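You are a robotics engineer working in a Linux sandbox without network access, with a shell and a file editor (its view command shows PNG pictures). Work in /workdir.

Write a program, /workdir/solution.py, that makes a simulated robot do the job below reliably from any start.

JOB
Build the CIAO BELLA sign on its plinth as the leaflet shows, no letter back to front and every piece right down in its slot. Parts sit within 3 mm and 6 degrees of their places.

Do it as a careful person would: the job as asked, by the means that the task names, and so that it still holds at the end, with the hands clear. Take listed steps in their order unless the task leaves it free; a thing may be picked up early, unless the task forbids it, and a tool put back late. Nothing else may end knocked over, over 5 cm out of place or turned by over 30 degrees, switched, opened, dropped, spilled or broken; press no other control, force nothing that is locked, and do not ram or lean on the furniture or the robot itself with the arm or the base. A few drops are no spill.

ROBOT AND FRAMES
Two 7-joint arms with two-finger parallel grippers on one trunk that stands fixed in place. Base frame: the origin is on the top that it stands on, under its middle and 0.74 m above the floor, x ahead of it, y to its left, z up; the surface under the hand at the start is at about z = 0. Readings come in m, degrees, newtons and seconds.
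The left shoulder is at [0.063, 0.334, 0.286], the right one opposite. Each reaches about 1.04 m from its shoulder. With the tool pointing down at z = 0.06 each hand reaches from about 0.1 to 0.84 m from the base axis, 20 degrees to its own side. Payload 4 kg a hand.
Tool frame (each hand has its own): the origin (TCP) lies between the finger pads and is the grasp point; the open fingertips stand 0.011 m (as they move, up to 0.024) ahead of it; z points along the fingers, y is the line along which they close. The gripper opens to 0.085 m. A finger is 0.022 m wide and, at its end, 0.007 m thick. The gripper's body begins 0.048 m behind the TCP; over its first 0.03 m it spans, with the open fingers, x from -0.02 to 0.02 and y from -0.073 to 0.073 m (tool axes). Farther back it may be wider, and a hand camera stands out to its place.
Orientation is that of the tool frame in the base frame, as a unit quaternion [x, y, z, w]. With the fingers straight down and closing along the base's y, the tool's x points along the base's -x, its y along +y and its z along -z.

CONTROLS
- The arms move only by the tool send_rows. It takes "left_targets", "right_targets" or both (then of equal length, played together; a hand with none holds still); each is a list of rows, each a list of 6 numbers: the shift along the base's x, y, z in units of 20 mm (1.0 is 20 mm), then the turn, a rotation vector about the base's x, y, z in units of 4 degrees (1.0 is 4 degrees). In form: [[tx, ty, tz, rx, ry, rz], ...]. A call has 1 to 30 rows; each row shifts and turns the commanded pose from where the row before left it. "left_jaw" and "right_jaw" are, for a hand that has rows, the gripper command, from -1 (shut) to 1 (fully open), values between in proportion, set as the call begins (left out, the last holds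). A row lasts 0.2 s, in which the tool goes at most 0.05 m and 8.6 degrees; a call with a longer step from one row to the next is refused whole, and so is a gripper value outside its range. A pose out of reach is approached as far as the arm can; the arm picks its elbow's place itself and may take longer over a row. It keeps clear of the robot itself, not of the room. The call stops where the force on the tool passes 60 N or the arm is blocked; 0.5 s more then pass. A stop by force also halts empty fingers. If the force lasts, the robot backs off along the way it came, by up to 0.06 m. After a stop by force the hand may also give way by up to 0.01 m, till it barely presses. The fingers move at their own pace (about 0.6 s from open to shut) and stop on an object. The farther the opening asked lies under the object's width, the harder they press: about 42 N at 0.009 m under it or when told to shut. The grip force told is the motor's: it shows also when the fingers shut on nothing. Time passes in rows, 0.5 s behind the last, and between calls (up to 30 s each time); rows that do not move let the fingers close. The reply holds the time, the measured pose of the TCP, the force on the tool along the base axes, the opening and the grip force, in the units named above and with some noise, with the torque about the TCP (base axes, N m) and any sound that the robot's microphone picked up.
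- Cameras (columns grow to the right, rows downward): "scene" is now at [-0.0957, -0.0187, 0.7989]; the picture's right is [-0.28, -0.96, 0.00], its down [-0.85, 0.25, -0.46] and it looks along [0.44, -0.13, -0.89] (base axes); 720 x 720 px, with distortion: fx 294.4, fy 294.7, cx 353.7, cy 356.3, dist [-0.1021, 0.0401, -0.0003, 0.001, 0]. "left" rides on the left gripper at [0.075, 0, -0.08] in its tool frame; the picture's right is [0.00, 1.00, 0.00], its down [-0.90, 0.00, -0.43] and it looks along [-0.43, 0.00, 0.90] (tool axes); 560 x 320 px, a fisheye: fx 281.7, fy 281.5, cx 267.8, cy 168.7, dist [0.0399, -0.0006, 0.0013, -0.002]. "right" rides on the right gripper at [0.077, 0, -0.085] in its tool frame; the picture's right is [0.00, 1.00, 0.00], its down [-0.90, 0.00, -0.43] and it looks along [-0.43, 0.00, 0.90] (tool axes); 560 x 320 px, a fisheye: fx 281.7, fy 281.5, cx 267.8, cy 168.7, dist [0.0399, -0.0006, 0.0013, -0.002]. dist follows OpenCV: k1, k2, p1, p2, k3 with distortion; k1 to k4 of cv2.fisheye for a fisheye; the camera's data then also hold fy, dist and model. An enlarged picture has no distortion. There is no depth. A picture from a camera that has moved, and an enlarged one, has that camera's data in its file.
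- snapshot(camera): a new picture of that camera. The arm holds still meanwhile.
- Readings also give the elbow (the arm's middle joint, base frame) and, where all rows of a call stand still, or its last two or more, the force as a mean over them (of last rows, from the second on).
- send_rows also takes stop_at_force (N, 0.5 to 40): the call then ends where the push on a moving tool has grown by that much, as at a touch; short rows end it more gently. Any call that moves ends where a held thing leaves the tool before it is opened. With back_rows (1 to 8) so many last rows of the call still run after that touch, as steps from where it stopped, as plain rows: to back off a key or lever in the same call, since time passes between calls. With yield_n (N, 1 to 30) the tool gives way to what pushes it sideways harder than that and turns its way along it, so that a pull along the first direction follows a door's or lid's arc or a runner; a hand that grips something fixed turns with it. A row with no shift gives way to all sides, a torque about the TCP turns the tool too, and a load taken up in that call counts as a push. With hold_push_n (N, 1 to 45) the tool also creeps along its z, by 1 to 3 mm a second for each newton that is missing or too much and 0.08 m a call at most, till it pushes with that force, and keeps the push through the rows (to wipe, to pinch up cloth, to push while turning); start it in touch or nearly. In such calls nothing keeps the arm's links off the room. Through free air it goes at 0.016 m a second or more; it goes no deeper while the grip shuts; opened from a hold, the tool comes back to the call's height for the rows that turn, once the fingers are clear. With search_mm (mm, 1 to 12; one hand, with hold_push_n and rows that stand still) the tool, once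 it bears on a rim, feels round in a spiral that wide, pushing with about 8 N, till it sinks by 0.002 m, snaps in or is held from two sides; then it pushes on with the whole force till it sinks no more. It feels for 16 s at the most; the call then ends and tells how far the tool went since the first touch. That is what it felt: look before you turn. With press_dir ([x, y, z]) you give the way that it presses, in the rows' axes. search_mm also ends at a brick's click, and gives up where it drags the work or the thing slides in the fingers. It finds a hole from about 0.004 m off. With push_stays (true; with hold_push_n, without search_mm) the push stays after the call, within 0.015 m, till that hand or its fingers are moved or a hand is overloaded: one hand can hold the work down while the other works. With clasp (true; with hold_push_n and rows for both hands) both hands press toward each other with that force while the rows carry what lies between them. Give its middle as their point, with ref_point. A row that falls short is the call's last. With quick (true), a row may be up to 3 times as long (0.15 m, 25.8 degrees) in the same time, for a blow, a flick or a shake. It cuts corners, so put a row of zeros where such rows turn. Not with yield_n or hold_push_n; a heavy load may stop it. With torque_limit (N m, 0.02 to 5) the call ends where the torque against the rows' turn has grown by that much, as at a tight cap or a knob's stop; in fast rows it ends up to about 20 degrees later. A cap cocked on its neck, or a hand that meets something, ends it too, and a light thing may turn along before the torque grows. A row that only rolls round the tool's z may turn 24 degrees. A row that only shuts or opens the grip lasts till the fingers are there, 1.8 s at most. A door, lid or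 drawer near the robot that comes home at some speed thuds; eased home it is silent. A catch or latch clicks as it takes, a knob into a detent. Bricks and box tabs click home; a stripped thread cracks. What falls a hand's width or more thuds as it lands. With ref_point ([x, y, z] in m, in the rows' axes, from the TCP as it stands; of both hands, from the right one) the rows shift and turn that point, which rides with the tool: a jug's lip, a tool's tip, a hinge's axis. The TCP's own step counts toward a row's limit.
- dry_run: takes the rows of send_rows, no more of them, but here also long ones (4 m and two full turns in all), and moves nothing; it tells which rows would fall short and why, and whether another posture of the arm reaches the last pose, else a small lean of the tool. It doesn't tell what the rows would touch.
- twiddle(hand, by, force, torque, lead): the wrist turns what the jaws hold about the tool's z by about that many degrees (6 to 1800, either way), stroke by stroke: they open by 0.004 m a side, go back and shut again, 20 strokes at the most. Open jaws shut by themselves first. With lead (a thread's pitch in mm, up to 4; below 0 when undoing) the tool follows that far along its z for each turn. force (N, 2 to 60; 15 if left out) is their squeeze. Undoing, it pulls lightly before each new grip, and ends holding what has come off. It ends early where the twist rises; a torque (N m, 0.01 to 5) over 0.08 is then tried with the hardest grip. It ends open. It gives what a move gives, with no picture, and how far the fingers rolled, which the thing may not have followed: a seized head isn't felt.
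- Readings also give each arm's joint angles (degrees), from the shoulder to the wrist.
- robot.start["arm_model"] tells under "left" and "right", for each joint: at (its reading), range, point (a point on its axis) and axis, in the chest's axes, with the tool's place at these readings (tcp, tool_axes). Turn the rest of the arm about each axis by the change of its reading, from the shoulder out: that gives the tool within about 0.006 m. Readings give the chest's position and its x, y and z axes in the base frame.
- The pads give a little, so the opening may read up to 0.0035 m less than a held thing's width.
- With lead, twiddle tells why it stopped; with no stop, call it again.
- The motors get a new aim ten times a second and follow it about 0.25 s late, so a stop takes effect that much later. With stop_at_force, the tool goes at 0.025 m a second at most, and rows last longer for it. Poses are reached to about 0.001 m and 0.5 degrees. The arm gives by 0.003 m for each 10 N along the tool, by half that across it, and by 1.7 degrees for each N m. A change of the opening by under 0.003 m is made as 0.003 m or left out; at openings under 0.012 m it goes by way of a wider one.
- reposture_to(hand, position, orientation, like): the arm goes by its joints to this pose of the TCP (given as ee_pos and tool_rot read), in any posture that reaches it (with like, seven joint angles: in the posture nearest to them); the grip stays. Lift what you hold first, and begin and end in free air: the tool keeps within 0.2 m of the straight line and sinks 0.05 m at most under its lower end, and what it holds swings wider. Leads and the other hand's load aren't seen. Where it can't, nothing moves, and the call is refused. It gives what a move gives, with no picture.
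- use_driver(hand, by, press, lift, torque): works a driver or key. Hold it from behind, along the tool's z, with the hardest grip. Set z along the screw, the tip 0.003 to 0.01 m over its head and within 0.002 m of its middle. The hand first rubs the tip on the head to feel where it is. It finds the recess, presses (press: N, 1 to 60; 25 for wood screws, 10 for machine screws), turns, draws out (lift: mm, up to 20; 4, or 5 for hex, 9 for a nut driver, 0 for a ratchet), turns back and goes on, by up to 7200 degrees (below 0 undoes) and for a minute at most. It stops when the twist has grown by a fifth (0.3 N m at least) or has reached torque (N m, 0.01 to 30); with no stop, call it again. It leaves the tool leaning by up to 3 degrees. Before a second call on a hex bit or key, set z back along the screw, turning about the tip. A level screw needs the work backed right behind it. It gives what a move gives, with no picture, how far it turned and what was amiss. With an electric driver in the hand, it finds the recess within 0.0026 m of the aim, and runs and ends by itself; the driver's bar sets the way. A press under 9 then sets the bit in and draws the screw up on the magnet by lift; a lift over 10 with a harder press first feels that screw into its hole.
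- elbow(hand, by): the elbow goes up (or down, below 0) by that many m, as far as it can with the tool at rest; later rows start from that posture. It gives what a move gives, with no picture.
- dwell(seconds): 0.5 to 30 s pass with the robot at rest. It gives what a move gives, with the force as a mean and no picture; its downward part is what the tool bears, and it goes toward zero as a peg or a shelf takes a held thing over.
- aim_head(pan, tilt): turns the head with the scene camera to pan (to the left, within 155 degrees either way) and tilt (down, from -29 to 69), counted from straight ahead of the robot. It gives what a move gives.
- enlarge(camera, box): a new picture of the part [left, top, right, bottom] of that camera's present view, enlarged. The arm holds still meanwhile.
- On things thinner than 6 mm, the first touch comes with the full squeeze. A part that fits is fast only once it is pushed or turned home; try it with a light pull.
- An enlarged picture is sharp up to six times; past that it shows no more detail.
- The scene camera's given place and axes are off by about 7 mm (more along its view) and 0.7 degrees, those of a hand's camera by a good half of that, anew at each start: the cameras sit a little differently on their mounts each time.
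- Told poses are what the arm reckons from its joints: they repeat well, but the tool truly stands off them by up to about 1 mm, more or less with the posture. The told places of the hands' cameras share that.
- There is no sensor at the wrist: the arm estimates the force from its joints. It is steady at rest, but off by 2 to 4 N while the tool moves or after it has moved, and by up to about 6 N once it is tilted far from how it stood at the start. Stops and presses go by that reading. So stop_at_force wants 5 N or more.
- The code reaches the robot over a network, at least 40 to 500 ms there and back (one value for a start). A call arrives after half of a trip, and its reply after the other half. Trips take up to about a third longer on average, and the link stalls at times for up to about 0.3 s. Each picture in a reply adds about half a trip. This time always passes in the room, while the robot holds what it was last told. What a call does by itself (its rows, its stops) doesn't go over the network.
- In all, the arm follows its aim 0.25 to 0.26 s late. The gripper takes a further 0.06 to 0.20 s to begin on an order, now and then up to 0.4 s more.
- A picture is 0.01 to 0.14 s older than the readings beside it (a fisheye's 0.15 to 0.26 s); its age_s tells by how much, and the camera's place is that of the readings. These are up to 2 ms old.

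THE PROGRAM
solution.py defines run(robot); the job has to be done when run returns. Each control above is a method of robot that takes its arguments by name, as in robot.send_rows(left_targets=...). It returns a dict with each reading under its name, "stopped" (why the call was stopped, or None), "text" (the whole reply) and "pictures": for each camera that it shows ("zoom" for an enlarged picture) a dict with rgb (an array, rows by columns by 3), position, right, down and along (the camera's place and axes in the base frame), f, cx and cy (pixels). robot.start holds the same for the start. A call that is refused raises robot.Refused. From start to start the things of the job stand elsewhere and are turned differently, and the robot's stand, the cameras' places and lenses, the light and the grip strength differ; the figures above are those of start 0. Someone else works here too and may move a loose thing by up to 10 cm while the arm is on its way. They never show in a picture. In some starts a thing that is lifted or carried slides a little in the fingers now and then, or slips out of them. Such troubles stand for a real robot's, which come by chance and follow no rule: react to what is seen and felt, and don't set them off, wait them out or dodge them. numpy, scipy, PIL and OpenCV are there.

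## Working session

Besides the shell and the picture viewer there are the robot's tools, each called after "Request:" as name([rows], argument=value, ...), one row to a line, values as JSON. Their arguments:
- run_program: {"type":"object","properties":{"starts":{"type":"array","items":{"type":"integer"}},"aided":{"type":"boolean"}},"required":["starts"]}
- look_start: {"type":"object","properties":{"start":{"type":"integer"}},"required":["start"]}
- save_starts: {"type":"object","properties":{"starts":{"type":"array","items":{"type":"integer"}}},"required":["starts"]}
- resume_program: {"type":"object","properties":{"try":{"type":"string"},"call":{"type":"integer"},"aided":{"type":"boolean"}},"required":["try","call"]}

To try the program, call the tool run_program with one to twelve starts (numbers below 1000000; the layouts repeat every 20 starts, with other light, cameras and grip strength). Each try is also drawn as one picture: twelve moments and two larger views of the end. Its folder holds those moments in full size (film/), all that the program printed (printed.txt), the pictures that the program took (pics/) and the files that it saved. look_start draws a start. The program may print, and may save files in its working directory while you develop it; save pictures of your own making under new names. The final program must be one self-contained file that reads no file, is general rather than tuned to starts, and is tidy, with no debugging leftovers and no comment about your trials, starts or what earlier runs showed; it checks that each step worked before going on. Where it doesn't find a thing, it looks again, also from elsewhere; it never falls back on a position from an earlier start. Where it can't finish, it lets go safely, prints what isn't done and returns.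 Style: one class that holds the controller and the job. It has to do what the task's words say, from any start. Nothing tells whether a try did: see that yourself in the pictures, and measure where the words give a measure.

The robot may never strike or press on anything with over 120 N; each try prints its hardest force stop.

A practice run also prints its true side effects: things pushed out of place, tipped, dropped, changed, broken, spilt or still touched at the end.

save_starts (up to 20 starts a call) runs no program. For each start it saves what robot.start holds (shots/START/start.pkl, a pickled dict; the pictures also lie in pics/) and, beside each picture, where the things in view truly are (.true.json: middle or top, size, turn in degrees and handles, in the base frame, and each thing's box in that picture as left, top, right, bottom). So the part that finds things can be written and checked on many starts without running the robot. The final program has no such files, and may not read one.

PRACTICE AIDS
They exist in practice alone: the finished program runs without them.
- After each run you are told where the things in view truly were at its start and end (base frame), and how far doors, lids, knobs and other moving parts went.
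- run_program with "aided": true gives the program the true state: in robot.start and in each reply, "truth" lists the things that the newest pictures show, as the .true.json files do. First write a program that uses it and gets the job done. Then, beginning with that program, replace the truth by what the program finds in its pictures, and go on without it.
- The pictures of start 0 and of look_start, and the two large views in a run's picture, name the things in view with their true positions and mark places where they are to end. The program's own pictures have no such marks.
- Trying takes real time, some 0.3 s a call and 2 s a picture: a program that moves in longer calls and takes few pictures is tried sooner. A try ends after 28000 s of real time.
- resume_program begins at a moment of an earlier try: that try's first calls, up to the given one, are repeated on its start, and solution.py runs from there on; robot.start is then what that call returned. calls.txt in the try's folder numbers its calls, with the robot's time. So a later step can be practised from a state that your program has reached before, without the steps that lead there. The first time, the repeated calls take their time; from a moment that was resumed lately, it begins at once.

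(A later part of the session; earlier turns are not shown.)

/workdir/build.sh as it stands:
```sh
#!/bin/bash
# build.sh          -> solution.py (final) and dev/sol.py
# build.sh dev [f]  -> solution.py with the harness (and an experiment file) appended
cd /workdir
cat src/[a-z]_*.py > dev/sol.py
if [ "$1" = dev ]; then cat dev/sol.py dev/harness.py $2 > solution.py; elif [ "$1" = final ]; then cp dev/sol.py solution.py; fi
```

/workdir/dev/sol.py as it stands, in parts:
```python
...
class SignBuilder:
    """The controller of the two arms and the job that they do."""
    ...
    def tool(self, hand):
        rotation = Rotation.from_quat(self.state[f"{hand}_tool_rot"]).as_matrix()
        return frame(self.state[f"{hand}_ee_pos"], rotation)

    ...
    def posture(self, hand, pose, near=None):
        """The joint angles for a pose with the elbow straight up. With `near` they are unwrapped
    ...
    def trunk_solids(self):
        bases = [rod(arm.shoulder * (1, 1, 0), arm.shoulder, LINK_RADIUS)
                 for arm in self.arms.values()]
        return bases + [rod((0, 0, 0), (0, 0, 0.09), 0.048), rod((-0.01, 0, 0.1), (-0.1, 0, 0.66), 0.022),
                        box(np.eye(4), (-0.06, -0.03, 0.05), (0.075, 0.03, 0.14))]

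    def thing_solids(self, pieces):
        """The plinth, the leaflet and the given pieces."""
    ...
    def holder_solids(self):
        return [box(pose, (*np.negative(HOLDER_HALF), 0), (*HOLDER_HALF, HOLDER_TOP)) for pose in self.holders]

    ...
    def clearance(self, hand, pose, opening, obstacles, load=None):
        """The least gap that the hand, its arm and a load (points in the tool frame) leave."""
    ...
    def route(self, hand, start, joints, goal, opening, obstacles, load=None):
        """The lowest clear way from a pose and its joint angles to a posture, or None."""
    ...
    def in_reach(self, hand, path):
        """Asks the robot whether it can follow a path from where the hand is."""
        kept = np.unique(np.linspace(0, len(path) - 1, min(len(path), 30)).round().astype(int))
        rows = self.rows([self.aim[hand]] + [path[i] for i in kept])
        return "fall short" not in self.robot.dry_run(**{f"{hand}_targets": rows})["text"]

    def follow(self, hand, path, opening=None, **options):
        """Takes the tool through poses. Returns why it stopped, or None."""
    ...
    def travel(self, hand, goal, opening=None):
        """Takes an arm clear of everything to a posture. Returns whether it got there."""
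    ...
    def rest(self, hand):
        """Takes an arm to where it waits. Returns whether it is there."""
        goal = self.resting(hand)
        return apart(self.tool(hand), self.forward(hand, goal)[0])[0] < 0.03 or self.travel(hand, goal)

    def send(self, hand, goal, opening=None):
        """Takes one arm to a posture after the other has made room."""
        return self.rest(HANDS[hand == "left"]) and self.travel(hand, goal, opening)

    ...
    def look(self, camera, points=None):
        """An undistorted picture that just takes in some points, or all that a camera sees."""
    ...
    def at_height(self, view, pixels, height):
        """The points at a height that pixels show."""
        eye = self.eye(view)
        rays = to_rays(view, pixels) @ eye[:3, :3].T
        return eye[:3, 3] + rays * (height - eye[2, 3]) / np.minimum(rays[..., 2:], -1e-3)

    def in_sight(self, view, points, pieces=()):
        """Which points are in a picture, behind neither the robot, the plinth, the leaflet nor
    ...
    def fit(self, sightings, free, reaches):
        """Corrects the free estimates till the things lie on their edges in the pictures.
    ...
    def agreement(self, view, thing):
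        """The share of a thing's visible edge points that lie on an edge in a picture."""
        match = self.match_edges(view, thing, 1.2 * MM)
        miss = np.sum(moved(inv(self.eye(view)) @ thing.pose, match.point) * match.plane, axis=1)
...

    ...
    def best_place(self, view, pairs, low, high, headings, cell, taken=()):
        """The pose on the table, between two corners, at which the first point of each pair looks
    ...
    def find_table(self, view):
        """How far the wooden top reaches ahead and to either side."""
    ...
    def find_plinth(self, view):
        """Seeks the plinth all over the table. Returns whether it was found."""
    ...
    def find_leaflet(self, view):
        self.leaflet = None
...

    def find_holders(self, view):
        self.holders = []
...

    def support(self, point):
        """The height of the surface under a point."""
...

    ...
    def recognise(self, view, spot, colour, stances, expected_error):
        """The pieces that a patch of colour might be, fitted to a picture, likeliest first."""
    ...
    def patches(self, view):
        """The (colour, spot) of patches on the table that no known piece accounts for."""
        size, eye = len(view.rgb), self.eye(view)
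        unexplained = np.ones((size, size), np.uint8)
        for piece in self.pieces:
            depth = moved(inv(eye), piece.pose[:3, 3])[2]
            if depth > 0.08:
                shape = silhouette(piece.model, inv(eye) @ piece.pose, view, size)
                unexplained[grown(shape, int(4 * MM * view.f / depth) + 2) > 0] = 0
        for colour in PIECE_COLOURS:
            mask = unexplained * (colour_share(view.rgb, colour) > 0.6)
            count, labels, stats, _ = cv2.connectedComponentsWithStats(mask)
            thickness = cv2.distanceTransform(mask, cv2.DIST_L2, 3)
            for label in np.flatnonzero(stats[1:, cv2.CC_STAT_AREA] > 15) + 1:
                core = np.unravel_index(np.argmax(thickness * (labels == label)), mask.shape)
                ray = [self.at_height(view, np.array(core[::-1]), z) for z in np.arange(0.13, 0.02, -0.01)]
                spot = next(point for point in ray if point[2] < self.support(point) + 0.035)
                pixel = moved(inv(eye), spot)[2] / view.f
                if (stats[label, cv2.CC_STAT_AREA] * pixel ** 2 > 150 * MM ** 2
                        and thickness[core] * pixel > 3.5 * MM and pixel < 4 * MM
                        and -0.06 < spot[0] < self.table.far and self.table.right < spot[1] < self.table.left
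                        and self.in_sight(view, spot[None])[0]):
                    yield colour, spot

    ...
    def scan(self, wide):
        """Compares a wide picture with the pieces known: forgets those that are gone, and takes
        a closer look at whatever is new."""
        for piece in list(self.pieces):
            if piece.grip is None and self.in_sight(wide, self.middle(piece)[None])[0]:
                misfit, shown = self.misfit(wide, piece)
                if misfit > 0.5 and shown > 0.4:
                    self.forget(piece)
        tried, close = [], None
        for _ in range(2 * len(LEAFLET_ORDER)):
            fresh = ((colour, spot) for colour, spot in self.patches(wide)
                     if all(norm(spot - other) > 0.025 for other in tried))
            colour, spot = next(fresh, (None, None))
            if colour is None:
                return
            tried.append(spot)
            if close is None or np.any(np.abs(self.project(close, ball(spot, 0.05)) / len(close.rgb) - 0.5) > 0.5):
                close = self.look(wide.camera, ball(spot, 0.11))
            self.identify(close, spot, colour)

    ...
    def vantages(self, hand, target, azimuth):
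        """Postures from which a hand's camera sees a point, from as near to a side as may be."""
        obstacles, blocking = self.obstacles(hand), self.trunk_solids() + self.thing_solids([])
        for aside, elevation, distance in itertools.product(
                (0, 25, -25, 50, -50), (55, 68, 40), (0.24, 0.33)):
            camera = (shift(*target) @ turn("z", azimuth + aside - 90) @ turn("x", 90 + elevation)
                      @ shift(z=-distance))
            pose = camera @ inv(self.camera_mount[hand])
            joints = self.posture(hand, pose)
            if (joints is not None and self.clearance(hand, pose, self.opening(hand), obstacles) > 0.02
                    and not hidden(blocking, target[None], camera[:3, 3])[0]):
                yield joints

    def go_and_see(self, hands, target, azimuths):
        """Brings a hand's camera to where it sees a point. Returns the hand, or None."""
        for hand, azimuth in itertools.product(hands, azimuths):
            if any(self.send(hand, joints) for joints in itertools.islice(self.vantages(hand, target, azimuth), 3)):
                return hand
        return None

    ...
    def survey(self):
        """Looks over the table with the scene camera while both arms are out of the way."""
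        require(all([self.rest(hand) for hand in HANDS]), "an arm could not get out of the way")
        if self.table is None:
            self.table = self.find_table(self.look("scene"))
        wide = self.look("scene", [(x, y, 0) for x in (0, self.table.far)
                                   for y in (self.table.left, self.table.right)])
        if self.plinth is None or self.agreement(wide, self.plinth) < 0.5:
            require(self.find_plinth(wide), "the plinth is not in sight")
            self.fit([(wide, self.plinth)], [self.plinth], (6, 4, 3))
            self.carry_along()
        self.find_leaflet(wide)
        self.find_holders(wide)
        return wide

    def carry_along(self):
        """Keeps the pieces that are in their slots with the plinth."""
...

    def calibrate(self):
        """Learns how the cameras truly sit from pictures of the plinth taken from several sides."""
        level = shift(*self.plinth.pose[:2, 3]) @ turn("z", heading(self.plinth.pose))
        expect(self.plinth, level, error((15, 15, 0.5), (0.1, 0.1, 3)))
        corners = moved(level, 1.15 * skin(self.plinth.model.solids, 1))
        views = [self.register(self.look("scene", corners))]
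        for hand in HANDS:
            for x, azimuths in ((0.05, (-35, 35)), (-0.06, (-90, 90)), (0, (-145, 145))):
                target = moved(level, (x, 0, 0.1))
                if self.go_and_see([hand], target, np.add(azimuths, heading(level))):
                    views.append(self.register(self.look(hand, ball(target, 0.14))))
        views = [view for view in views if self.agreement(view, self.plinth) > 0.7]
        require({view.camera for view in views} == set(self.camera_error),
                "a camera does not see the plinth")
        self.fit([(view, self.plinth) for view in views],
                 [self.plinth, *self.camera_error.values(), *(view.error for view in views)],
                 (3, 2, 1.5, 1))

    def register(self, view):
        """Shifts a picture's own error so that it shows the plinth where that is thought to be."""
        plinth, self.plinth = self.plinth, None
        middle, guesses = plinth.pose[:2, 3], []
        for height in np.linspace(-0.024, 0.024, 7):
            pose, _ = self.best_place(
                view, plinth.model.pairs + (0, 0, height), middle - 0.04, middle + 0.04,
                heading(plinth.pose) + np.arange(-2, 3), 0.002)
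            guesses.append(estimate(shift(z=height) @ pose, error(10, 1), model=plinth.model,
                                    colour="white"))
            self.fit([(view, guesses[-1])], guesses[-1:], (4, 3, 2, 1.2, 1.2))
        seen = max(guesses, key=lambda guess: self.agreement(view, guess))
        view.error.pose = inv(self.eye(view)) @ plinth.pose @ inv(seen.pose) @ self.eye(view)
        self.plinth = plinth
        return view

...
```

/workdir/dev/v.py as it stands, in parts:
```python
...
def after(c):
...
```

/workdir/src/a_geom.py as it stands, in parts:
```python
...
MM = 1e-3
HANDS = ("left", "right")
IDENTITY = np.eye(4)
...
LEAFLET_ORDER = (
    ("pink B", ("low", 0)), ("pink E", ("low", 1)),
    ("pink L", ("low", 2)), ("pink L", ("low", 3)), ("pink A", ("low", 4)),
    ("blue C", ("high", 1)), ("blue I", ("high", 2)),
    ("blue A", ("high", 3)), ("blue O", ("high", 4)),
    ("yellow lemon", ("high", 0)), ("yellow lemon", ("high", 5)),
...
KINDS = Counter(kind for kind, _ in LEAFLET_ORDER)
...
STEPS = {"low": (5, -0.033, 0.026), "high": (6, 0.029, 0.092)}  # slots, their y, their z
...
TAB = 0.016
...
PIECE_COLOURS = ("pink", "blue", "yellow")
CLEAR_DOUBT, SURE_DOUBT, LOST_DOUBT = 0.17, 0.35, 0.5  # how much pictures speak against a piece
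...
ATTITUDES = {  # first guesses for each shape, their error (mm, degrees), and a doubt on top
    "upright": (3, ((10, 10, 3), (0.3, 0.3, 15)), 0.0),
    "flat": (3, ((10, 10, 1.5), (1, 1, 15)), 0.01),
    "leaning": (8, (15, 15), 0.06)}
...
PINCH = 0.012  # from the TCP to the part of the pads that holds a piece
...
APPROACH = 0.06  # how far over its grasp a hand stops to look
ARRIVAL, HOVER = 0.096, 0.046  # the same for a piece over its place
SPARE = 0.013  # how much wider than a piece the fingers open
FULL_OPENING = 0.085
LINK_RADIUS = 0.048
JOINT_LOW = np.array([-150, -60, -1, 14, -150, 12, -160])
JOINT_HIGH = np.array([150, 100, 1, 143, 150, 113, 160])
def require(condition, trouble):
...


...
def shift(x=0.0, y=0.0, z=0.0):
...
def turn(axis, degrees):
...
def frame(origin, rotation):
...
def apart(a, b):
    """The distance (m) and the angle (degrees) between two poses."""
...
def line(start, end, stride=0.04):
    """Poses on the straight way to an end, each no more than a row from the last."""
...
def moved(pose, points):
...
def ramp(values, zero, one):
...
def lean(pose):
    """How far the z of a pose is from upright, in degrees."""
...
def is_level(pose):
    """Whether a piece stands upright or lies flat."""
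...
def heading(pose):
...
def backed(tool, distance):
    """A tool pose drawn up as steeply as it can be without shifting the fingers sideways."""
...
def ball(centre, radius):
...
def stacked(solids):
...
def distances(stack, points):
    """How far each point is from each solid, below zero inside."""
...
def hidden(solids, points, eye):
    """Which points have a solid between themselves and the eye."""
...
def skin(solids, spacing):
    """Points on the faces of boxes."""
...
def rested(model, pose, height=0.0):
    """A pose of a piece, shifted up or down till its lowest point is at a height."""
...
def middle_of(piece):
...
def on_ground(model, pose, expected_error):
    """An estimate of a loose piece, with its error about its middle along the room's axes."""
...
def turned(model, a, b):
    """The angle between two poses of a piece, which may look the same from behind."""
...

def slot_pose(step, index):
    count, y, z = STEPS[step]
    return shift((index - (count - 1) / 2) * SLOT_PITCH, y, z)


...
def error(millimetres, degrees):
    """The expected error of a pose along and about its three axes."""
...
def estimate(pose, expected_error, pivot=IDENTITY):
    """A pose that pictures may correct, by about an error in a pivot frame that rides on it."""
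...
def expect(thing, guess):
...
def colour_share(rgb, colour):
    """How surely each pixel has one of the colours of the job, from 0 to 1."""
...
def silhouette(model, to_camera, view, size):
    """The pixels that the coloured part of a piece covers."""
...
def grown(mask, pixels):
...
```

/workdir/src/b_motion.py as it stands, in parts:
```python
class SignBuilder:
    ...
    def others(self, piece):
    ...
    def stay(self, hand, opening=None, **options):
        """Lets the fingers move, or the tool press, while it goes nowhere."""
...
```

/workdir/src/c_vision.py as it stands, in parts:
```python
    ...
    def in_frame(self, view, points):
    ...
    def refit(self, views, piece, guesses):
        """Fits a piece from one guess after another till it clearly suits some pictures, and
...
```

```bash
cd /workdir && cat > src/d_search.py <<'E'

    # Taking stock.

    def forget(self, piece):
        self.pieces = self.others(piece)

    def lose(self, piece, how):
        """Gives up on what is known of a piece, and on the step in hand."""
        self.forget(piece)
        self.lost_at = middle_of(piece)
        raise RuntimeError(f"the {piece.kind} {how}")

    def loose(self, kind):
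        return [piece for piece in self.pieces
                if piece.kind == kind and piece.sure and piece.slot is None]

    def missing(self):
        return KINDS - Counter(piece.kind for piece in self.pieces if piece.sure)

    def is_filled(self, slot):
        return any(piece.slot == slot for piece in self.pieces)

    def is_seated(self, piece, slot, tolerance=0.0025):
        seat = self.seat(slot)
        return apart(seat, piece.pose)[0] < tolerance and turned(piece.model, seat, piece.pose) < 4

    def patches(self, view):
        """The (colour, spot) of patches on the table that no known piece accounts for."""
        size, eye = len(view.rgb), self.eye(view)
        unexplained = np.ones((size, size), np.uint8)
        for piece in self.pieces:
            depth = moved(inv(eye), piece.pose[:3, 3])[2]
            if depth > 0.08:
                shape = silhouette(piece.model, inv(eye) @ piece.pose, view, size)
                unexplained[grown(shape, int(4 * MM * view.f / depth) + 2) > 0] = 0
        for colour in PIECE_COLOURS:
            mask = unexplained * (colour_share(view.rgb, colour) > 0.6)
            _, labels, stats, _ = cv2.connectedComponentsWithStats(mask)
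            areas, thickness = stats[:, cv2.CC_STAT_AREA], cv2.distanceTransform(mask, cv2.DIST_L2, 3)
            for label in np.flatnonzero(areas[1:] > 15) + 1:
                core = np.unravel_index(np.argmax(thickness * (labels == label)), mask.shape)
                ray = (self.at_height(view, np.flip(core), z) for z in np.arange(0.13, 0.02, -0.01))
                spot = next(point for point in ray if point[2] < self.support(point) + 0.035)
                pixel = moved(inv(eye), spot)[2] / view.f
                if (areas[label] * pixel ** 2 > 150 * MM ** 2 and thickness[core] * pixel > 3.5 * MM
                        and pixel < 4 * MM and -0.12 < spot[0] < self.table.far
                        and self.table.right < spot[1] < self.table.left
                        and self.in_sight(view, spot[None])[0]):
                    yield colour, spot

    def identify(self, view, spot, colour):
        """Adds the piece that a patch of colour most likely is. It is sure if no other piece or
        pose suits the picture nearly as well, and a leaning one only when seen from close by."""
        candidates = []
        for attitude in ATTITUDES:
            kinds = self.missing() if attitude == "leaning" else KINDS
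            if all(piece.doubt > CLEAR_DOUBT for piece in candidates):
                candidates += self.recognise(
                    view, spot, [kind for kind in kinds if kind.startswith(colour)], attitude)
        if not candidates:
            return
        best = min(candidates, key=lambda piece: piece.doubt)
        rivals = [piece.doubt - 0.07 for piece in candidates
                  if piece.kind != best.kind or turned(best.model, piece.pose, best.pose) > 25]
        best.sure = (best.doubt < min([SURE_DOUBT] + rivals) and best.shown > 0.6
                     and (is_level(best.pose) or view.camera in HANDS))
        if best.sure and self.loose(best.kind) and not self.missing()[best.kind]:
            self.forget(self.loose(best.kind)[0])
        for kind, slot in LEAFLET_ORDER:
            if best.sure and kind == best.kind and self.is_seated(best, slot, 0.004):
                best.slot = slot
        self.pieces.append(best)

    def scan(self, wide):
        """Compares a wide picture with the pieces known: forgets those that are gone, and takes
        a closer look at whatever is new."""
        for piece in self.pieces:
            if self.in_sight(wide, middle_of(piece)[None])[0]:
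                misfit, shown = self.misfit(wide, piece)
                if misfit > LOST_DOUBT and shown > 0.4:
                    self.forget(piece)
        tried, close = [], None
        for _ in range(2 * len(LEAFLET_ORDER)):
            fresh = ((colour, spot) for colour, spot in self.patches(wide)
                     if all(norm(spot - other) > 0.025 for other in tried))
            colour, spot = next(fresh, (None, None))
            if colour is None:
                return
            tried.append(spot)
            if close is None or not self.in_frame(close, ball(spot, 0.05)).all():
                close = self.look(wide.camera, ball(spot, 0.11))
            self.identify(close, spot, colour)

    def vantages(self, hand, target, azimuth):
        """Postures from which a hand's camera sees a point, from as near to a side as may be."""
        obstacles, blocking = self.obstacles(hand), self.trunk_solids() + self.thing_solids()
        for aside, elevation, distance in product(
                (0, 25, -25, 50, -50), (55, 68, 40, 80), (0.24, 0.33)):
            camera = (shift(*target) @ turn("z", azimuth + aside - 90) @ turn("x", 90 + elevation)
                      @ shift(z=-distance))
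            pose = camera @ inv(self.camera_mount[hand])
            joints = self.posture(hand, pose)
            if (joints is not None and not hidden(blocking, target[None], camera[:3, 3])[0]
                    and self.clearance(hand, pose, self.opening(hand), obstacles) > 0.02):
                yield joints

    def go_and_see(self, hands, target, azimuths):
        """Brings a hand's camera to where it sees a point. Returns the hand, or None."""
        for hand, azimuth in product(hands, azimuths):
            if any(self.send(hand, goal) for goal in islice(self.vantages(hand, target, azimuth), 3)):
                return hand
        return None

    def inspect(self, target, azimuths, piece=None):
        """Looks round a point with the nearer hand, afresh at a piece that is in doubt. Returns
        the picture, or None."""
        hand = self.go_and_see(HANDS if target[1] > 0 else HANDS[::-1], target, azimuths)
        if hand is None:
            return None
        self.forget(piece)
        view = self.look(hand, ball(target, 0.16))
        self.scan(view)
        return view

    def overview(self):
        table = self.table
        return self.look("scene", list(product((0, table.far), (table.left, table.right), [0])))

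    def survey(self):
        """Looks over the table with the scene camera while both arms are out of the way."""
        require(all([self.rest(hand) for hand in HANDS]), "an arm could not get out of the way")
        if self.table is None:
            self.find_table(self.look("scene"))
        wide = self.overview()
        if self.plinth is None or self.agreement(wide, self.plinth) < 0.6:
            self.find_plinth(wide)
        self.find_leaflet(wide)
        self.find_holders(wide)
        return wide

    def take_stock(self, kinds):
        """Finds where the pieces are. While one of some kinds lacks, the hands look at whatever
        is in doubt, and then into the places that no picture has shown."""
        def lacking(colour=""):
            return any(self.missing()[kind] for kind in kinds if kind.startswith(colour))

        def clear_up_doubts():
            for aside in (20, -35, 90):
                for piece in self.pieces:
                    if (not piece.sure and lacking(piece.colour)
                            and any(piece is known for known in self.pieces)):
                        sides = heading(piece.pose) + aside + np.array([90, -90])
                        self.inspect(middle_of(piece), sides, piece)

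        wide = self.survey()
        self.scan(wide)
        for hand in HANDS:
            if lacking():
                self.scan(self.look(hand))
        clear_up_doubts()
        unseen = self.spots(0.05, 0.02)
        unseen = unseen[~self.in_sight(wide, unseen, self.pieces)]
        target = self.lost_at
        for _ in range(12):
            if not lacking() or len(unseen) == 0:
                break
            if target is not None:
                unseen = unseen[np.argsort(norm(unseen - target, axis=1))]
            target, self.lost_at = unseen[0] if self.lost_at is None else self.lost_at, None
            ground = self.support(target)
            view = self.inspect(np.r_[target[:2], ground + 0.03], (180, 90, -90, 0))
            unseen = unseen[norm(unseen - target, axis=1) > 0.06]
            if view:
                unseen = unseen[~self.in_sight(view, unseen)]
                clear_up_doubts()
        if not self.missing():
            self.pieces = [piece for piece in self.pieces if piece.sure]

    def spots(self, pitch, room):
        """Points just over the bare table that have some room round them."""
        xs = np.arange(-0.06, self.table.far, pitch)
        ys = np.arange(self.table.right + 0.02, self.table.left, pitch)
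        spots = np.array(list(product(xs, ys, [TAB])))
        solids = self.thing_solids() + self.holder_solids() + self.trunk_solids()
        return spots[distances(stacked(solids), spots).min(axis=0) > room]

    # Learning how the cameras sit.

    def plinth_view(self):
        corners = 1.15 * skin(self.plinth.model.solids, 1)
        return self.look("scene", moved(self.plinth.pose, corners))

    def register(self, view):
        """Shifts a picture's own error so that it shows the plinth where that is thought to be."""
        plinth, self.plinth = self.plinth, None
        middle, guesses = plinth.pose[:2, 3], []
        for height in np.linspace(-0.024, 0.024, 7):
            pose, _ = self.best_place(
                view, plinth.model.pairs + (0, 0, height), middle - 0.04, middle + 0.04,
                heading(plinth.pose) + np.arange(-2, 3), 0.002)
            guess = SimpleNamespace(**vars(plinth))
            expect(guess, estimate(shift(z=height) @ pose, error(10, 1)))
            self.fit([view], [guess], [guess], (4, 3, 2, 1.2, 1.2))
            guesses.append(guess)
        seen = max(guesses, key=lambda guess: self.agreement(view, guess))
        view.error.pose = inv(self.eye(view)) @ plinth.pose @ inv(seen.pose) @ self.eye(view)
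        self.plinth = plinth
        return view

    def calibrate(self):
        """Corrects the cameras' poses by pictures of the plinth taken from several sides."""
        level = shift(*self.plinth.pose[:2, 3]) @ turn("z", heading(self.plinth.pose))
        expect(self.plinth, estimate(level, error((15, 15, 0.5), (0.1, 0.1, 3))))
        views = [self.register(self.plinth_view())]
        for hand in HANDS:
            for x, azimuths in ((0.05, (-35, 35)), (-0.06, (-90, 90)), (0, (-145, 145))):
                target = moved(level, (x, 0, 0.1))
                if self.go_and_see([hand], target, np.add(azimuths, heading(level))):
                    views.append(self.register(self.look(hand, ball(target, 0.14))))
            self.rest(hand)
        again = self.plinth_view()
        again.error = views[0].error
        require(self.agreement(again, self.plinth) > 0.7, "the plinth has moved")
        views = [view for view in views if self.agreement(view, self.plinth) > 0.7]
        require({view.camera for view in views} == set(self.camera_error),
                "a camera does not see the plinth")
        errors = [*self.camera_error.values(), *(view.error for view in views)]
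        self.fit(views, [self.plinth], [self.plinth, *errors], (3, 2, 1.5, 1))
E
cat > src/e_plan.py <<'E'

    # Choosing a grasp.

    def stroke_cost(self, hand, low, width, obstacles):
        """What it costs to grip or let go at a pose and rise from it: little where gaps and joints
        have room to spare, and without bound where they have none."""
        if lean(low) < 180 - TOOL_LEAN:
            return np.inf
        poses = [backed(low, share * ARRIVAL) for share in (0, 0.25, 0.55, 1)]
        postures = [self.posture(hand, pose) for pose in poses]
        if any(joints is None for joints in postures):
            return np.inf
        gap = np.inf
        for pose, opening in [(low, width)] + [(pose, width + SPARE) for pose in poses]:
            gap = min(gap, self.clearance(hand, pose, opening, obstacles))
            if gap < 0.002:
                return np.inf
        play = np.delete(np.minimum(postures - JOINT_LOW, JOINT_HIGH - postures), 2, axis=1).min()
        reach = norm((low[:3, 3] - self.arms[hand].shoulder)[:2])
        return 2 * ramp(gap, 0.008, 0.002) + ramp(play, 15, 0) + reach

    def holds(self, piece, options, grasps):
        """The ways in which a hand can hold a piece in one of some (cost, pose), cheapest first."""
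        holds = []
        for hand in HANDS:
            obstacles = self.obstacles(hand, piece)
            for grasp, (cost, pose) in product(grasps, options):
                cost += grasp.cost + self.stroke_cost(hand, pose @ grasp.pose, grasp.width, obstacles)
                if cost < np.inf:
                    holds.append(SimpleNamespace(cost=cost, hand=hand, grasp=grasp, pose=pose))
        return sorted(holds, key=lambda hold: hold.cost)

    def seats(self, piece, slot):
        """The (cost, pose) in which a piece reads properly in a slot. A letter that looks the
        same from behind had better keep the face that it shows to the robot."""
        seat = self.seat(slot)
        if not piece.model.symmetric:
            return [(0, seat)]
        return [(facing_cost(piece, piece.pose, option), option)
                for option in (seat, seat @ turn("z", 180))]

    def free_spots(self, piece):
        """Places in plain view where a piece can be put down, roomy and near ones first."""
        spots = self.spots(0.04, 0.05)
        spots = spots[(spots[:, 0] > 0.13) & (spots[:, 1] > self.table.right + 0.1)
                      & (spots[:, 1] < self.table.left - 0.1)]
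        solids = self.thing_solids(self.others(piece)) + self.holder_solids() + self.trunk_solids()
        spots = spots[~hidden(solids, spots, np.array(self.lens["scene"]["position"]))]
        room = distances(stacked(solids), spots).min(axis=0, initial=0.09)
        remoteness = norm(spots - middle_of(piece), axis=1) + norm(spots - (0.3, 0, 0), axis=1)
        taken = []
        for i in np.argsort(0.06 * remoteness - room):
            if room[i] > 0.05 and all(norm(spots[i] - other) > 0.07 for other in taken):
                taken.append(spots[i])
        return taken

    def parkings(self, piece, picks, stances, onward=()):
        """Plans that put a piece down on the table with one of some holds, in one of some
        stances, and so that one of the onward holds can take it from there."""
        obstacles = {hand: self.obstacles(hand, piece) for hand in HANDS}

        def cheapest(holds, pose):
            upright = (hold for hold in holds if lean(pose @ hold.grasp.pose) > 180 - TOOL_LEAN)
            for hold in islice(upright, 8):
                cost = self.stroke_cost(hold.hand, pose @ hold.grasp.pose, hold.grasp.width,
                                        obstacles[hold.hand])
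                if cost < np.inf:
                    return hold.cost + cost, hold
            return np.inf, None

        plans = []
        for count, spot in enumerate(self.free_spots(piece)):
            if plans and count >= 4:
                break
            for stance, angle in product(stances, range(0, 360, 30)):
                pose = shift(*spot) @ turn("z", angle) @ stance @ shift(*-piece.model.middle)
                pose = rested(piece.model, pose)
                first, pick = cheapest(picks, pose)
                second, later = cheapest(onward, pose) if pick and onward else (0, pick)
                if later:
                    cost = first + second + facing_cost(piece, pose, later.pose)
                    plans.append(plan_for(piece, pick, pose, None, cost))
        return plans

    def detours(self, piece, picks, puts):
        """Plans for a piece that no one grasp takes into its slot. It is stood up on the table,
        or else laid where it can be stood up, or else toppled there."""
        righting = [SimpleNamespace(cost=grasp.cost, hand=hand, grasp=grasp, pose=IDENTITY)
                    for grasp, hand in product(piece.model.other_grasps, HANDS)
                    if lean(grasp.pose) > 180 - TOOL_LEAN]
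        righting.sort(key=lambda hold: hold.cost)
        askew = [frame((0, 0, 0), piece.pose[:3, :3]) @ turn("x", angle) for angle in (25, -25)]
        return (self.parkings(piece, picks, [IDENTITY], puts)
                or self.parkings(piece, picks, [turn("x", 90), turn("x", -90)], righting)
                or self.parkings(piece, picks, askew))

    def plans(self, piece, slot):
        """Ways to get a piece into a slot, or a stage nearer to it."""
        model, here = piece.model, [(0, piece.pose)]
        picks = self.holds(piece, here, model.face_grasps)
        puts = self.holds(piece, self.seats(piece, slot), model.face_grasps)
        plans = [plan_for(piece, pick, put.pose, slot, pick.cost + put.cost - put.grasp.cost)
                 for pick, put in product(picks, puts)
                 if pick.hand == put.hand and pick.grasp is put.grasp]
        if puts and all(plan.cost > DETOUR_COST for plan in plans):
            picks += self.holds(piece, here, model.other_grasps)
            detours = self.detours(piece, sorted(picks, key=lambda hold: hold.cost), puts)
            plans += [plan for plan in detours if lean(plan.pose) < 1 or not plans]
        return plans

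    def has_way(self, plan):
        """Whether there is a clear way on which to carry a piece as planned."""
        hand, piece, grasp = plan.hand, plan.piece, plan.grasp
        start, end = (backed(pose @ grasp.pose, ARRIVAL) for pose in (piece.pose, plan.pose))
        return self.route(hand, start, self.posture(hand, start), self.posture(hand, end),
                          grasp.width, self.obstacles(hand, piece),
                          moved(inv(grasp.pose), piece.model.skin)) is not None
E
cat > src/f_job.py <<'E'

    # Handling a piece.

    def sight_loose(self, hand, piece):
        """Measures a loose piece with a hand's camera, and makes sure that it is still there."""
        view = self.look(hand, ball(middle_of(piece), 0.065))
        spreads = [error((6, 6, 2), (0.5, 0.5, 6))] * is_level(piece.pose) + [error(6, 8)]
        self.refit([view], piece, [on_ground(piece.model, piece.pose, each) for each in spreads])
        if piece.doubt > LOST_DOUBT:
            self.forget(piece)
            self.scan(self.look(hand))
            self.lose(piece, "is not where it was")

    def sight_plinth(self, views, slot):
        """Measures where the plinth is from a hand over a slot. Returns whether it is about where
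        it was; if not, it is sought anew."""
        plinth, (close, far) = self.plinth, views
        before = plinth.pose
        expect(plinth, estimate(before, error((3, 3, 1), (0.2, 0.2, 1)), slot_pose(*slot)))
        expect(far.error, estimate(IDENTITY, error(2, 0.1)))
        self.fit([close], [plinth], [plinth], (6, 4, 3, 2))
        self.fit([far], [plinth], [far.error], (4, 3, 2))
        if max(self.agreement(view, plinth) for view in views) > 0.7:
            self.carry_along()
            return True
        self.find_plinth(self.overview())
        return False

    def sight_held(self, slot=None):
        """Measures how the held piece sits in the fingers, in which it may have slid, and over a
        slot also where the plinth is. Returns whether the plinth is where it was."""
        piece, hand = self.held, self.held.hand
        around = ball(middle_of(piece), 0.055)
        if slot:
            around = np.vstack([around, ball(self.seat(slot)[:3, 3], 0.06)])
        views = [self.look(camera, around) for camera in (hand, "scene")[:1 + bool(slot)]]
        if slot and not self.sight_plinth(views, slot):
            return False
        self.refit(views, piece, slid_guesses(self.tool(hand), piece.grip))
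        if slot:
            things = [piece, self.plinth]
            self.fit(views, things, things + [views[1].error], (2, 1.5, 1))
        piece.grip = inv(self.tool(hand)) @ piece.pose
        require(piece.doubt < LOST_DOUBT, f"the {piece.kind} sits amiss in the fingers")
        return True

    def approach(self, plan):
        """Brings a hand over its grasp. Returns whether it is there and can go down to it."""
        pose = plan.piece.pose @ plan.grasp.pose
        goal = self.posture(plan.hand, backed(pose, APPROACH))
        return (goal is not None and self.send(plan.hand, goal, plan.grasp.width + SPARE)
                and self.in_reach(plan.hand, [pose]))

    def take(self, plan):
        """Grips a piece and lifts it."""
        hand, piece, grasp = plan.hand, plan.piece, plan.grasp
        self.sight_loose(hand, piece)
        low = piece.pose @ grasp.pose
        require(self.clearance(hand, low, grasp.width + SPARE, self.obstacles(hand, piece)) > 0,
                f"there is no room for the fingers at the {piece.kind}")
        self.slide(hand, backed(low, APPROACH))
        if self.slide(hand, low, stop_at_force=10):
            self.lose(piece, "is out of the fingers' reach, for they met something")
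        self.sight_loose(hand, piece)
        distance, angle = apart(low, piece.pose @ grasp.pose)
        require(distance < 0.005 and angle < 8, f"the {piece.kind} has moved")
        self.follow(hand, [piece.pose @ grasp.pose] * 2)
        self.stay(hand, 0)
        if abs(self.opening(hand) - grasp.width + 0.001) > 0.004:
            self.lose(piece, "is not between the fingers as it should be")
        self.held, piece.hand, piece.grasp, piece.grip = piece, hand, grasp, inv(grasp.pose)
        lift = [backed(self.aim[hand], z) for z in (0.003, 0.009, 0.018, 0.03, 0.05, 0.075, ARRIVAL)]
        require(not self.follow(hand, lift), f"the {piece.kind} does not come along")

    def carry(self, pose):
        """Takes the held piece to high over a pose."""
        piece = self.held
        goal = self.posture(piece.hand, backed(pose @ inv(piece.grip), ARRIVAL), near=None)
        require(goal is not None and self.travel(piece.hand, goal),
                f"there is no clear way for the {piece.kind}")

    def let_go(self, hand):
        """Opens the fingers a little and rises."""
        self.held = None
        self.stay(hand, self.opening(hand) + SPARE + 0.001)
        self.slide(hand, backed(self.aim[hand], APPROACH), 0.015)

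    def line_up(self, slot, over):
        """Brings the held piece to just over its slot. Returns whether it is there, in line."""
        piece, hand = self.held, self.held.hand
        for _ in range(3):
            high = over(max(self.aim[hand][2, 3] - over(0)[2, 3], HOVER))
            room = self.clearance(hand, over(0), piece.grasp.width + SPARE, self.obstacles(hand, piece))
            require(room > -0.001, f"there is no room for the fingers at the {piece.kind}'s slot")
            stopped = self.follow(hand, line(self.aim[hand], high) + line(high, over(HOVER), 0.02))
            require(not stopped, f"the {piece.kind} met something on its way down")
            if not self.sight_held(slot):
                return False
            distance, angle = apart(self.tool(hand), over(HOVER))
            if distance < 0.003 and angle < 2:
                break
        return not self.slide(hand, over(TAB + 0.003), 0.01)

    def push_home(self, slot, over):
        """Lowers the held piece into its slot, feeling round for that if need be, and presses it
        down. Returns whether it is seen to be seated; if not, it is drawn out again."""
        piece, hand = self.held, self.held.hand
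        self.slide(hand, over(-0.002), 0.004, stop_at_force=6)
        if self.tool(hand)[2, 3] - over(0)[2, 3] > 0.003:
            self.stay(hand, hold_push_n=12, press_dir=[0, 0, -1], search_mm=3)
        else:
            self.stay(hand, hold_push_n=10, press_dir=[0, 0, -1])
        if self.sight_held(slot) and self.is_seated(piece, slot):
            return True
        self.slide(hand, shift(z=HOVER) @ self.aim[hand], 0.01)
        return False

    def insert(self, plan):
        """Sets the held piece right down into its slot."""
        piece, slot = self.held, plan.slot
        seat = inv(self.plinth.pose) @ plan.pose

        def over(height):
            return shift(z=height) @ self.plinth.pose @ seat @ inv(piece.grip)

        for _ in range(3):
            self.carry(self.plinth.pose @ seat)
            if self.sight_held(slot) and self.line_up(slot, over) and self.push_home(slot, over):
                piece.slot = slot
                self.let_go(piece.hand)
                return
        raise RuntimeError(f"the {piece.kind} does not go into its slot")

    def set_down(self, plan):
        """Puts the held piece down on the table."""
        piece, hand = self.held, self.held.hand
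        self.carry(plan.pose)
        self.sight_held()
        for _ in range(3):
            low = rested(piece.model, plan.pose) @ inv(piece.grip)
            if self.aim[hand][2, 3] > low[2, 3] + 0.03:
                self.follow(hand, line(self.aim[hand], backed(low, ARRIVAL))
                            + line(backed(low, ARRIVAL), backed(low, 0.025), 0.025))
            touched = self.slide(hand, shift(z=-0.005) @ low, 0.004, stop_at_force=7)
            self.sight_held()
            if touched and moved(piece.pose, piece.model.hull)[:, 2].min() < 0.004:
                break
        piece.pose = rested(piece.model, piece.pose)
        self.let_go(hand)

    def put_aside(self):
        """Stands the held piece on the table, or else puts it there as it is held."""
        piece = self.held
        self.slide(piece.hand, backed(self.aim[piece.hand], 0.03), 0.01)
        grasp = SimpleNamespace(pose=inv(piece.grip), width=piece.grasp.width)
        hold = [SimpleNamespace(cost=0, hand=piece.hand, grasp=grasp, pose=piece.pose)]
        plans = (self.parkings(piece, hold, [IDENTITY])
                 or self.parkings(piece, hold, [frame((0, 0, 0), piece.pose[:3, :3])]))
        require(plans, f"there is no free place for the {piece.kind}")
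        self.set_down(min(plans, key=lambda plan: plan.cost))

    def lower_blindly(self):
        """Lowers the held piece onto whatever is under it."""
        piece, hand = self.held, self.held.hand
        floor = rested(piece.model, piece.pose, -0.005) @ inv(piece.grip)
        self.slide(hand, floor, 0.005, stop_at_force=7)
        self.forget(piece)
        self.let_go(hand)

    def free_hands(self):
        """Puts down what is held, and takes the hands up out of tight places."""
        for way in (self.put_aside, self.lower_blindly):
            with suppress(RuntimeError, self.robot.Refused):
                if self.held:
                    way()
        for hand in HANDS:
            with suppress(RuntimeError, self.robot.Refused):
                if self.aim[hand][2, 3] < 0.18:
                    self.let_go(hand)

    # The job.

    def get_ready(self):
        """Clears the view, and learns the lie of the table and how the cameras sit."""
        self.robot.aim_head(pan=0, tilt=65)
        for hand in HANDS:
            self.slide(hand, shift(z=max(0, 0.35 - self.aim[hand][2, 3])) @ self.aim[hand])
        for hand in HANDS:
            self.rest(hand)
        self.survey()
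        self.calibrate()
        self.take_stock(KINDS)

    def move_piece(self, kind, slot):
        """Takes a piece of a kind into a slot, or a stage nearer to it. Of two, one that has
        fallen or stands on the plinth goes first, for it may be in the way."""
        def rank(plan):
            astray = lean(plan.piece.pose) > 10 or plan.piece.pose[2, 3] > STEPS["low"][2]
            return not astray, plan.cost

        self.take_stock([kind])
        if self.is_filled(slot) or not self.loose(kind):
            return
        plans = sorted((plan for piece in self.loose(kind) for plan in self.plans(piece, slot)),
                       key=rank)
        plan = next((plan for plan in plans[:8] if self.has_way(plan) and self.approach(plan)), None)
        require(plan, f"no hand can get at the {kind}")
        self.take(plan)
        if plan.slot:
            self.insert(plan)
        else:
            self.set_down(plan)

    def check_sign(self):
        """Looks closely at the sign, and counts as loose any piece that is not right down."""
        self.scan(self.survey())
        view = self.register(self.plinth_view())
        for piece in self.pieces:
            if piece.slot:
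                guess = estimate(self.seat(piece.slot), error((0.3, 0.3, 3), (0.5, 2, 0.5)))
                self.refit([view], piece, [guess])
                if piece.doubt > LOST_DOUBT or not self.is_seated(piece, piece.slot, 0.003):
                    piece.slot = None

    def attempt(self, step, *arguments):
        """Does a step, and frees the hands if it goes wrong. Returns whether it went well."""
        try:
            step(*arguments)
        except (RuntimeError, self.robot.Refused) as trouble:
            print(f"Setback: {trouble}.")
            self.free_hands()
            return False
        return True

    def fill(self, kind, slot):
        """Tries to fill a slot for as long as there is a piece for it, up to a limit."""
        for _ in range(8):
            if self.is_filled(slot):
                return
            if self.attempt(self.move_piece, kind, slot) and not self.loose(kind):
                return

    def build(self):
        ready, checked = any(self.attempt(self.get_ready) for _ in range(3)), False
        for _ in range(2 * ready):
            for kind, slot in LEAFLET_ORDER:
                self.fill(kind, slot)
            checked = self.attempt(self.check_sign)
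            if checked and all(self.is_filled(slot) for _, slot in LEAFLET_ORDER):
                print("The sign is built.")
                return
        for hand in HANDS:
            self.attempt(self.rest, hand)
        if not checked:
            print("Not done: the last look at the sign.")
        for kind, (step, index) in LEAFLET_ORDER:
            if not self.is_filled((step, index)):
                print(f"Not done: the {kind} is not in slot {index + 1} of the {step} step.")


def run(robot):
    SignBuilder(robot).build()
E
python3 - <<'E'
p='/workdir/src/a_geom.py'; s=open(p).read()
s=s.replace('''LINK_RADIUS = 0.048
''','''TOOL_LEAN = 60  # how far from straight down the fingers may point to take or leave a piece
DETOUR_COST = 5.5  # from which a direct plan is weighed against one by way of the table
LINK_RADIUS = 0.048
''')
s=s.replace('''def slot_pose(step, index):''','''def slid_guesses(tool, grip):
    """Estimates of a held piece: where it was in the fingers, and where it may have slid to."""
    downward = -backed(tool, 1)[:3, 3] + tool[:3, 3]
    for slide, angle in ((0, 0), (7, 0), (14, 0), (7, 9), (7, -9), (14, 9), (14, -9), (21, 0),
                         (-7, 0), (7, 20), (7, -20)):
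        pinch = tool @ shift(z=PINCH)
        pose = shift(*slide * MM * downward) @ pinch @ turn("y", angle) @ inv(pinch) @ tool @ grip
        yield estimate(pose, error((4, 0.4, 4), (0.5, 5, 0.5)), inv(grip))


def facing_cost(piece, before, after):
    """The cost of turning an upright letter round so that it shows its other face."""
    is_letter = piece.model.symmetric and piece.colour != "yellow"
    upright = max(lean(before), lean(after)) < 10
    return 4 * (is_letter and upright and before[:3, 0] @ after[:3, 0] < 0.1)


def plan_for(piece, hold, pose, slot, cost):
    """A plan to take a piece with a hold to a pose: in a slot, or with none on the table."""
    cost += apart(piece.pose, pose)[0]
    return SimpleNamespace(piece=piece, hand=hold.hand, grasp=hold.grasp, pose=pose, slot=slot,
                           cost=cost)


def slot_pose(step, index):''')
open(p,'w').write(s)
E
sed -i 's/, near=None)\n        require(goal/)/' src/f_job.py; sed -i 's/backed(pose @ inv(piece.grip), ARRIVAL), near=None)/backed(pose @ inv(piece.grip), ARRIVAL))/' src/f_job.py
./build.sh; python3 -m pyflakes dev/sol.py 2>&1 | head; awk 'length>100 {print FILENAME": "FNR": "length}' src/*.py
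```

```text
python3.13: No module named pyflakes
src/d_search.py: 39: 102
src/d_search.py: 110: 102
src/e_plan.py: 28: 102
src/f_job.py: 72: 101
src/f_job.py: 93: 104
src/f_job.py: 206: 101
```

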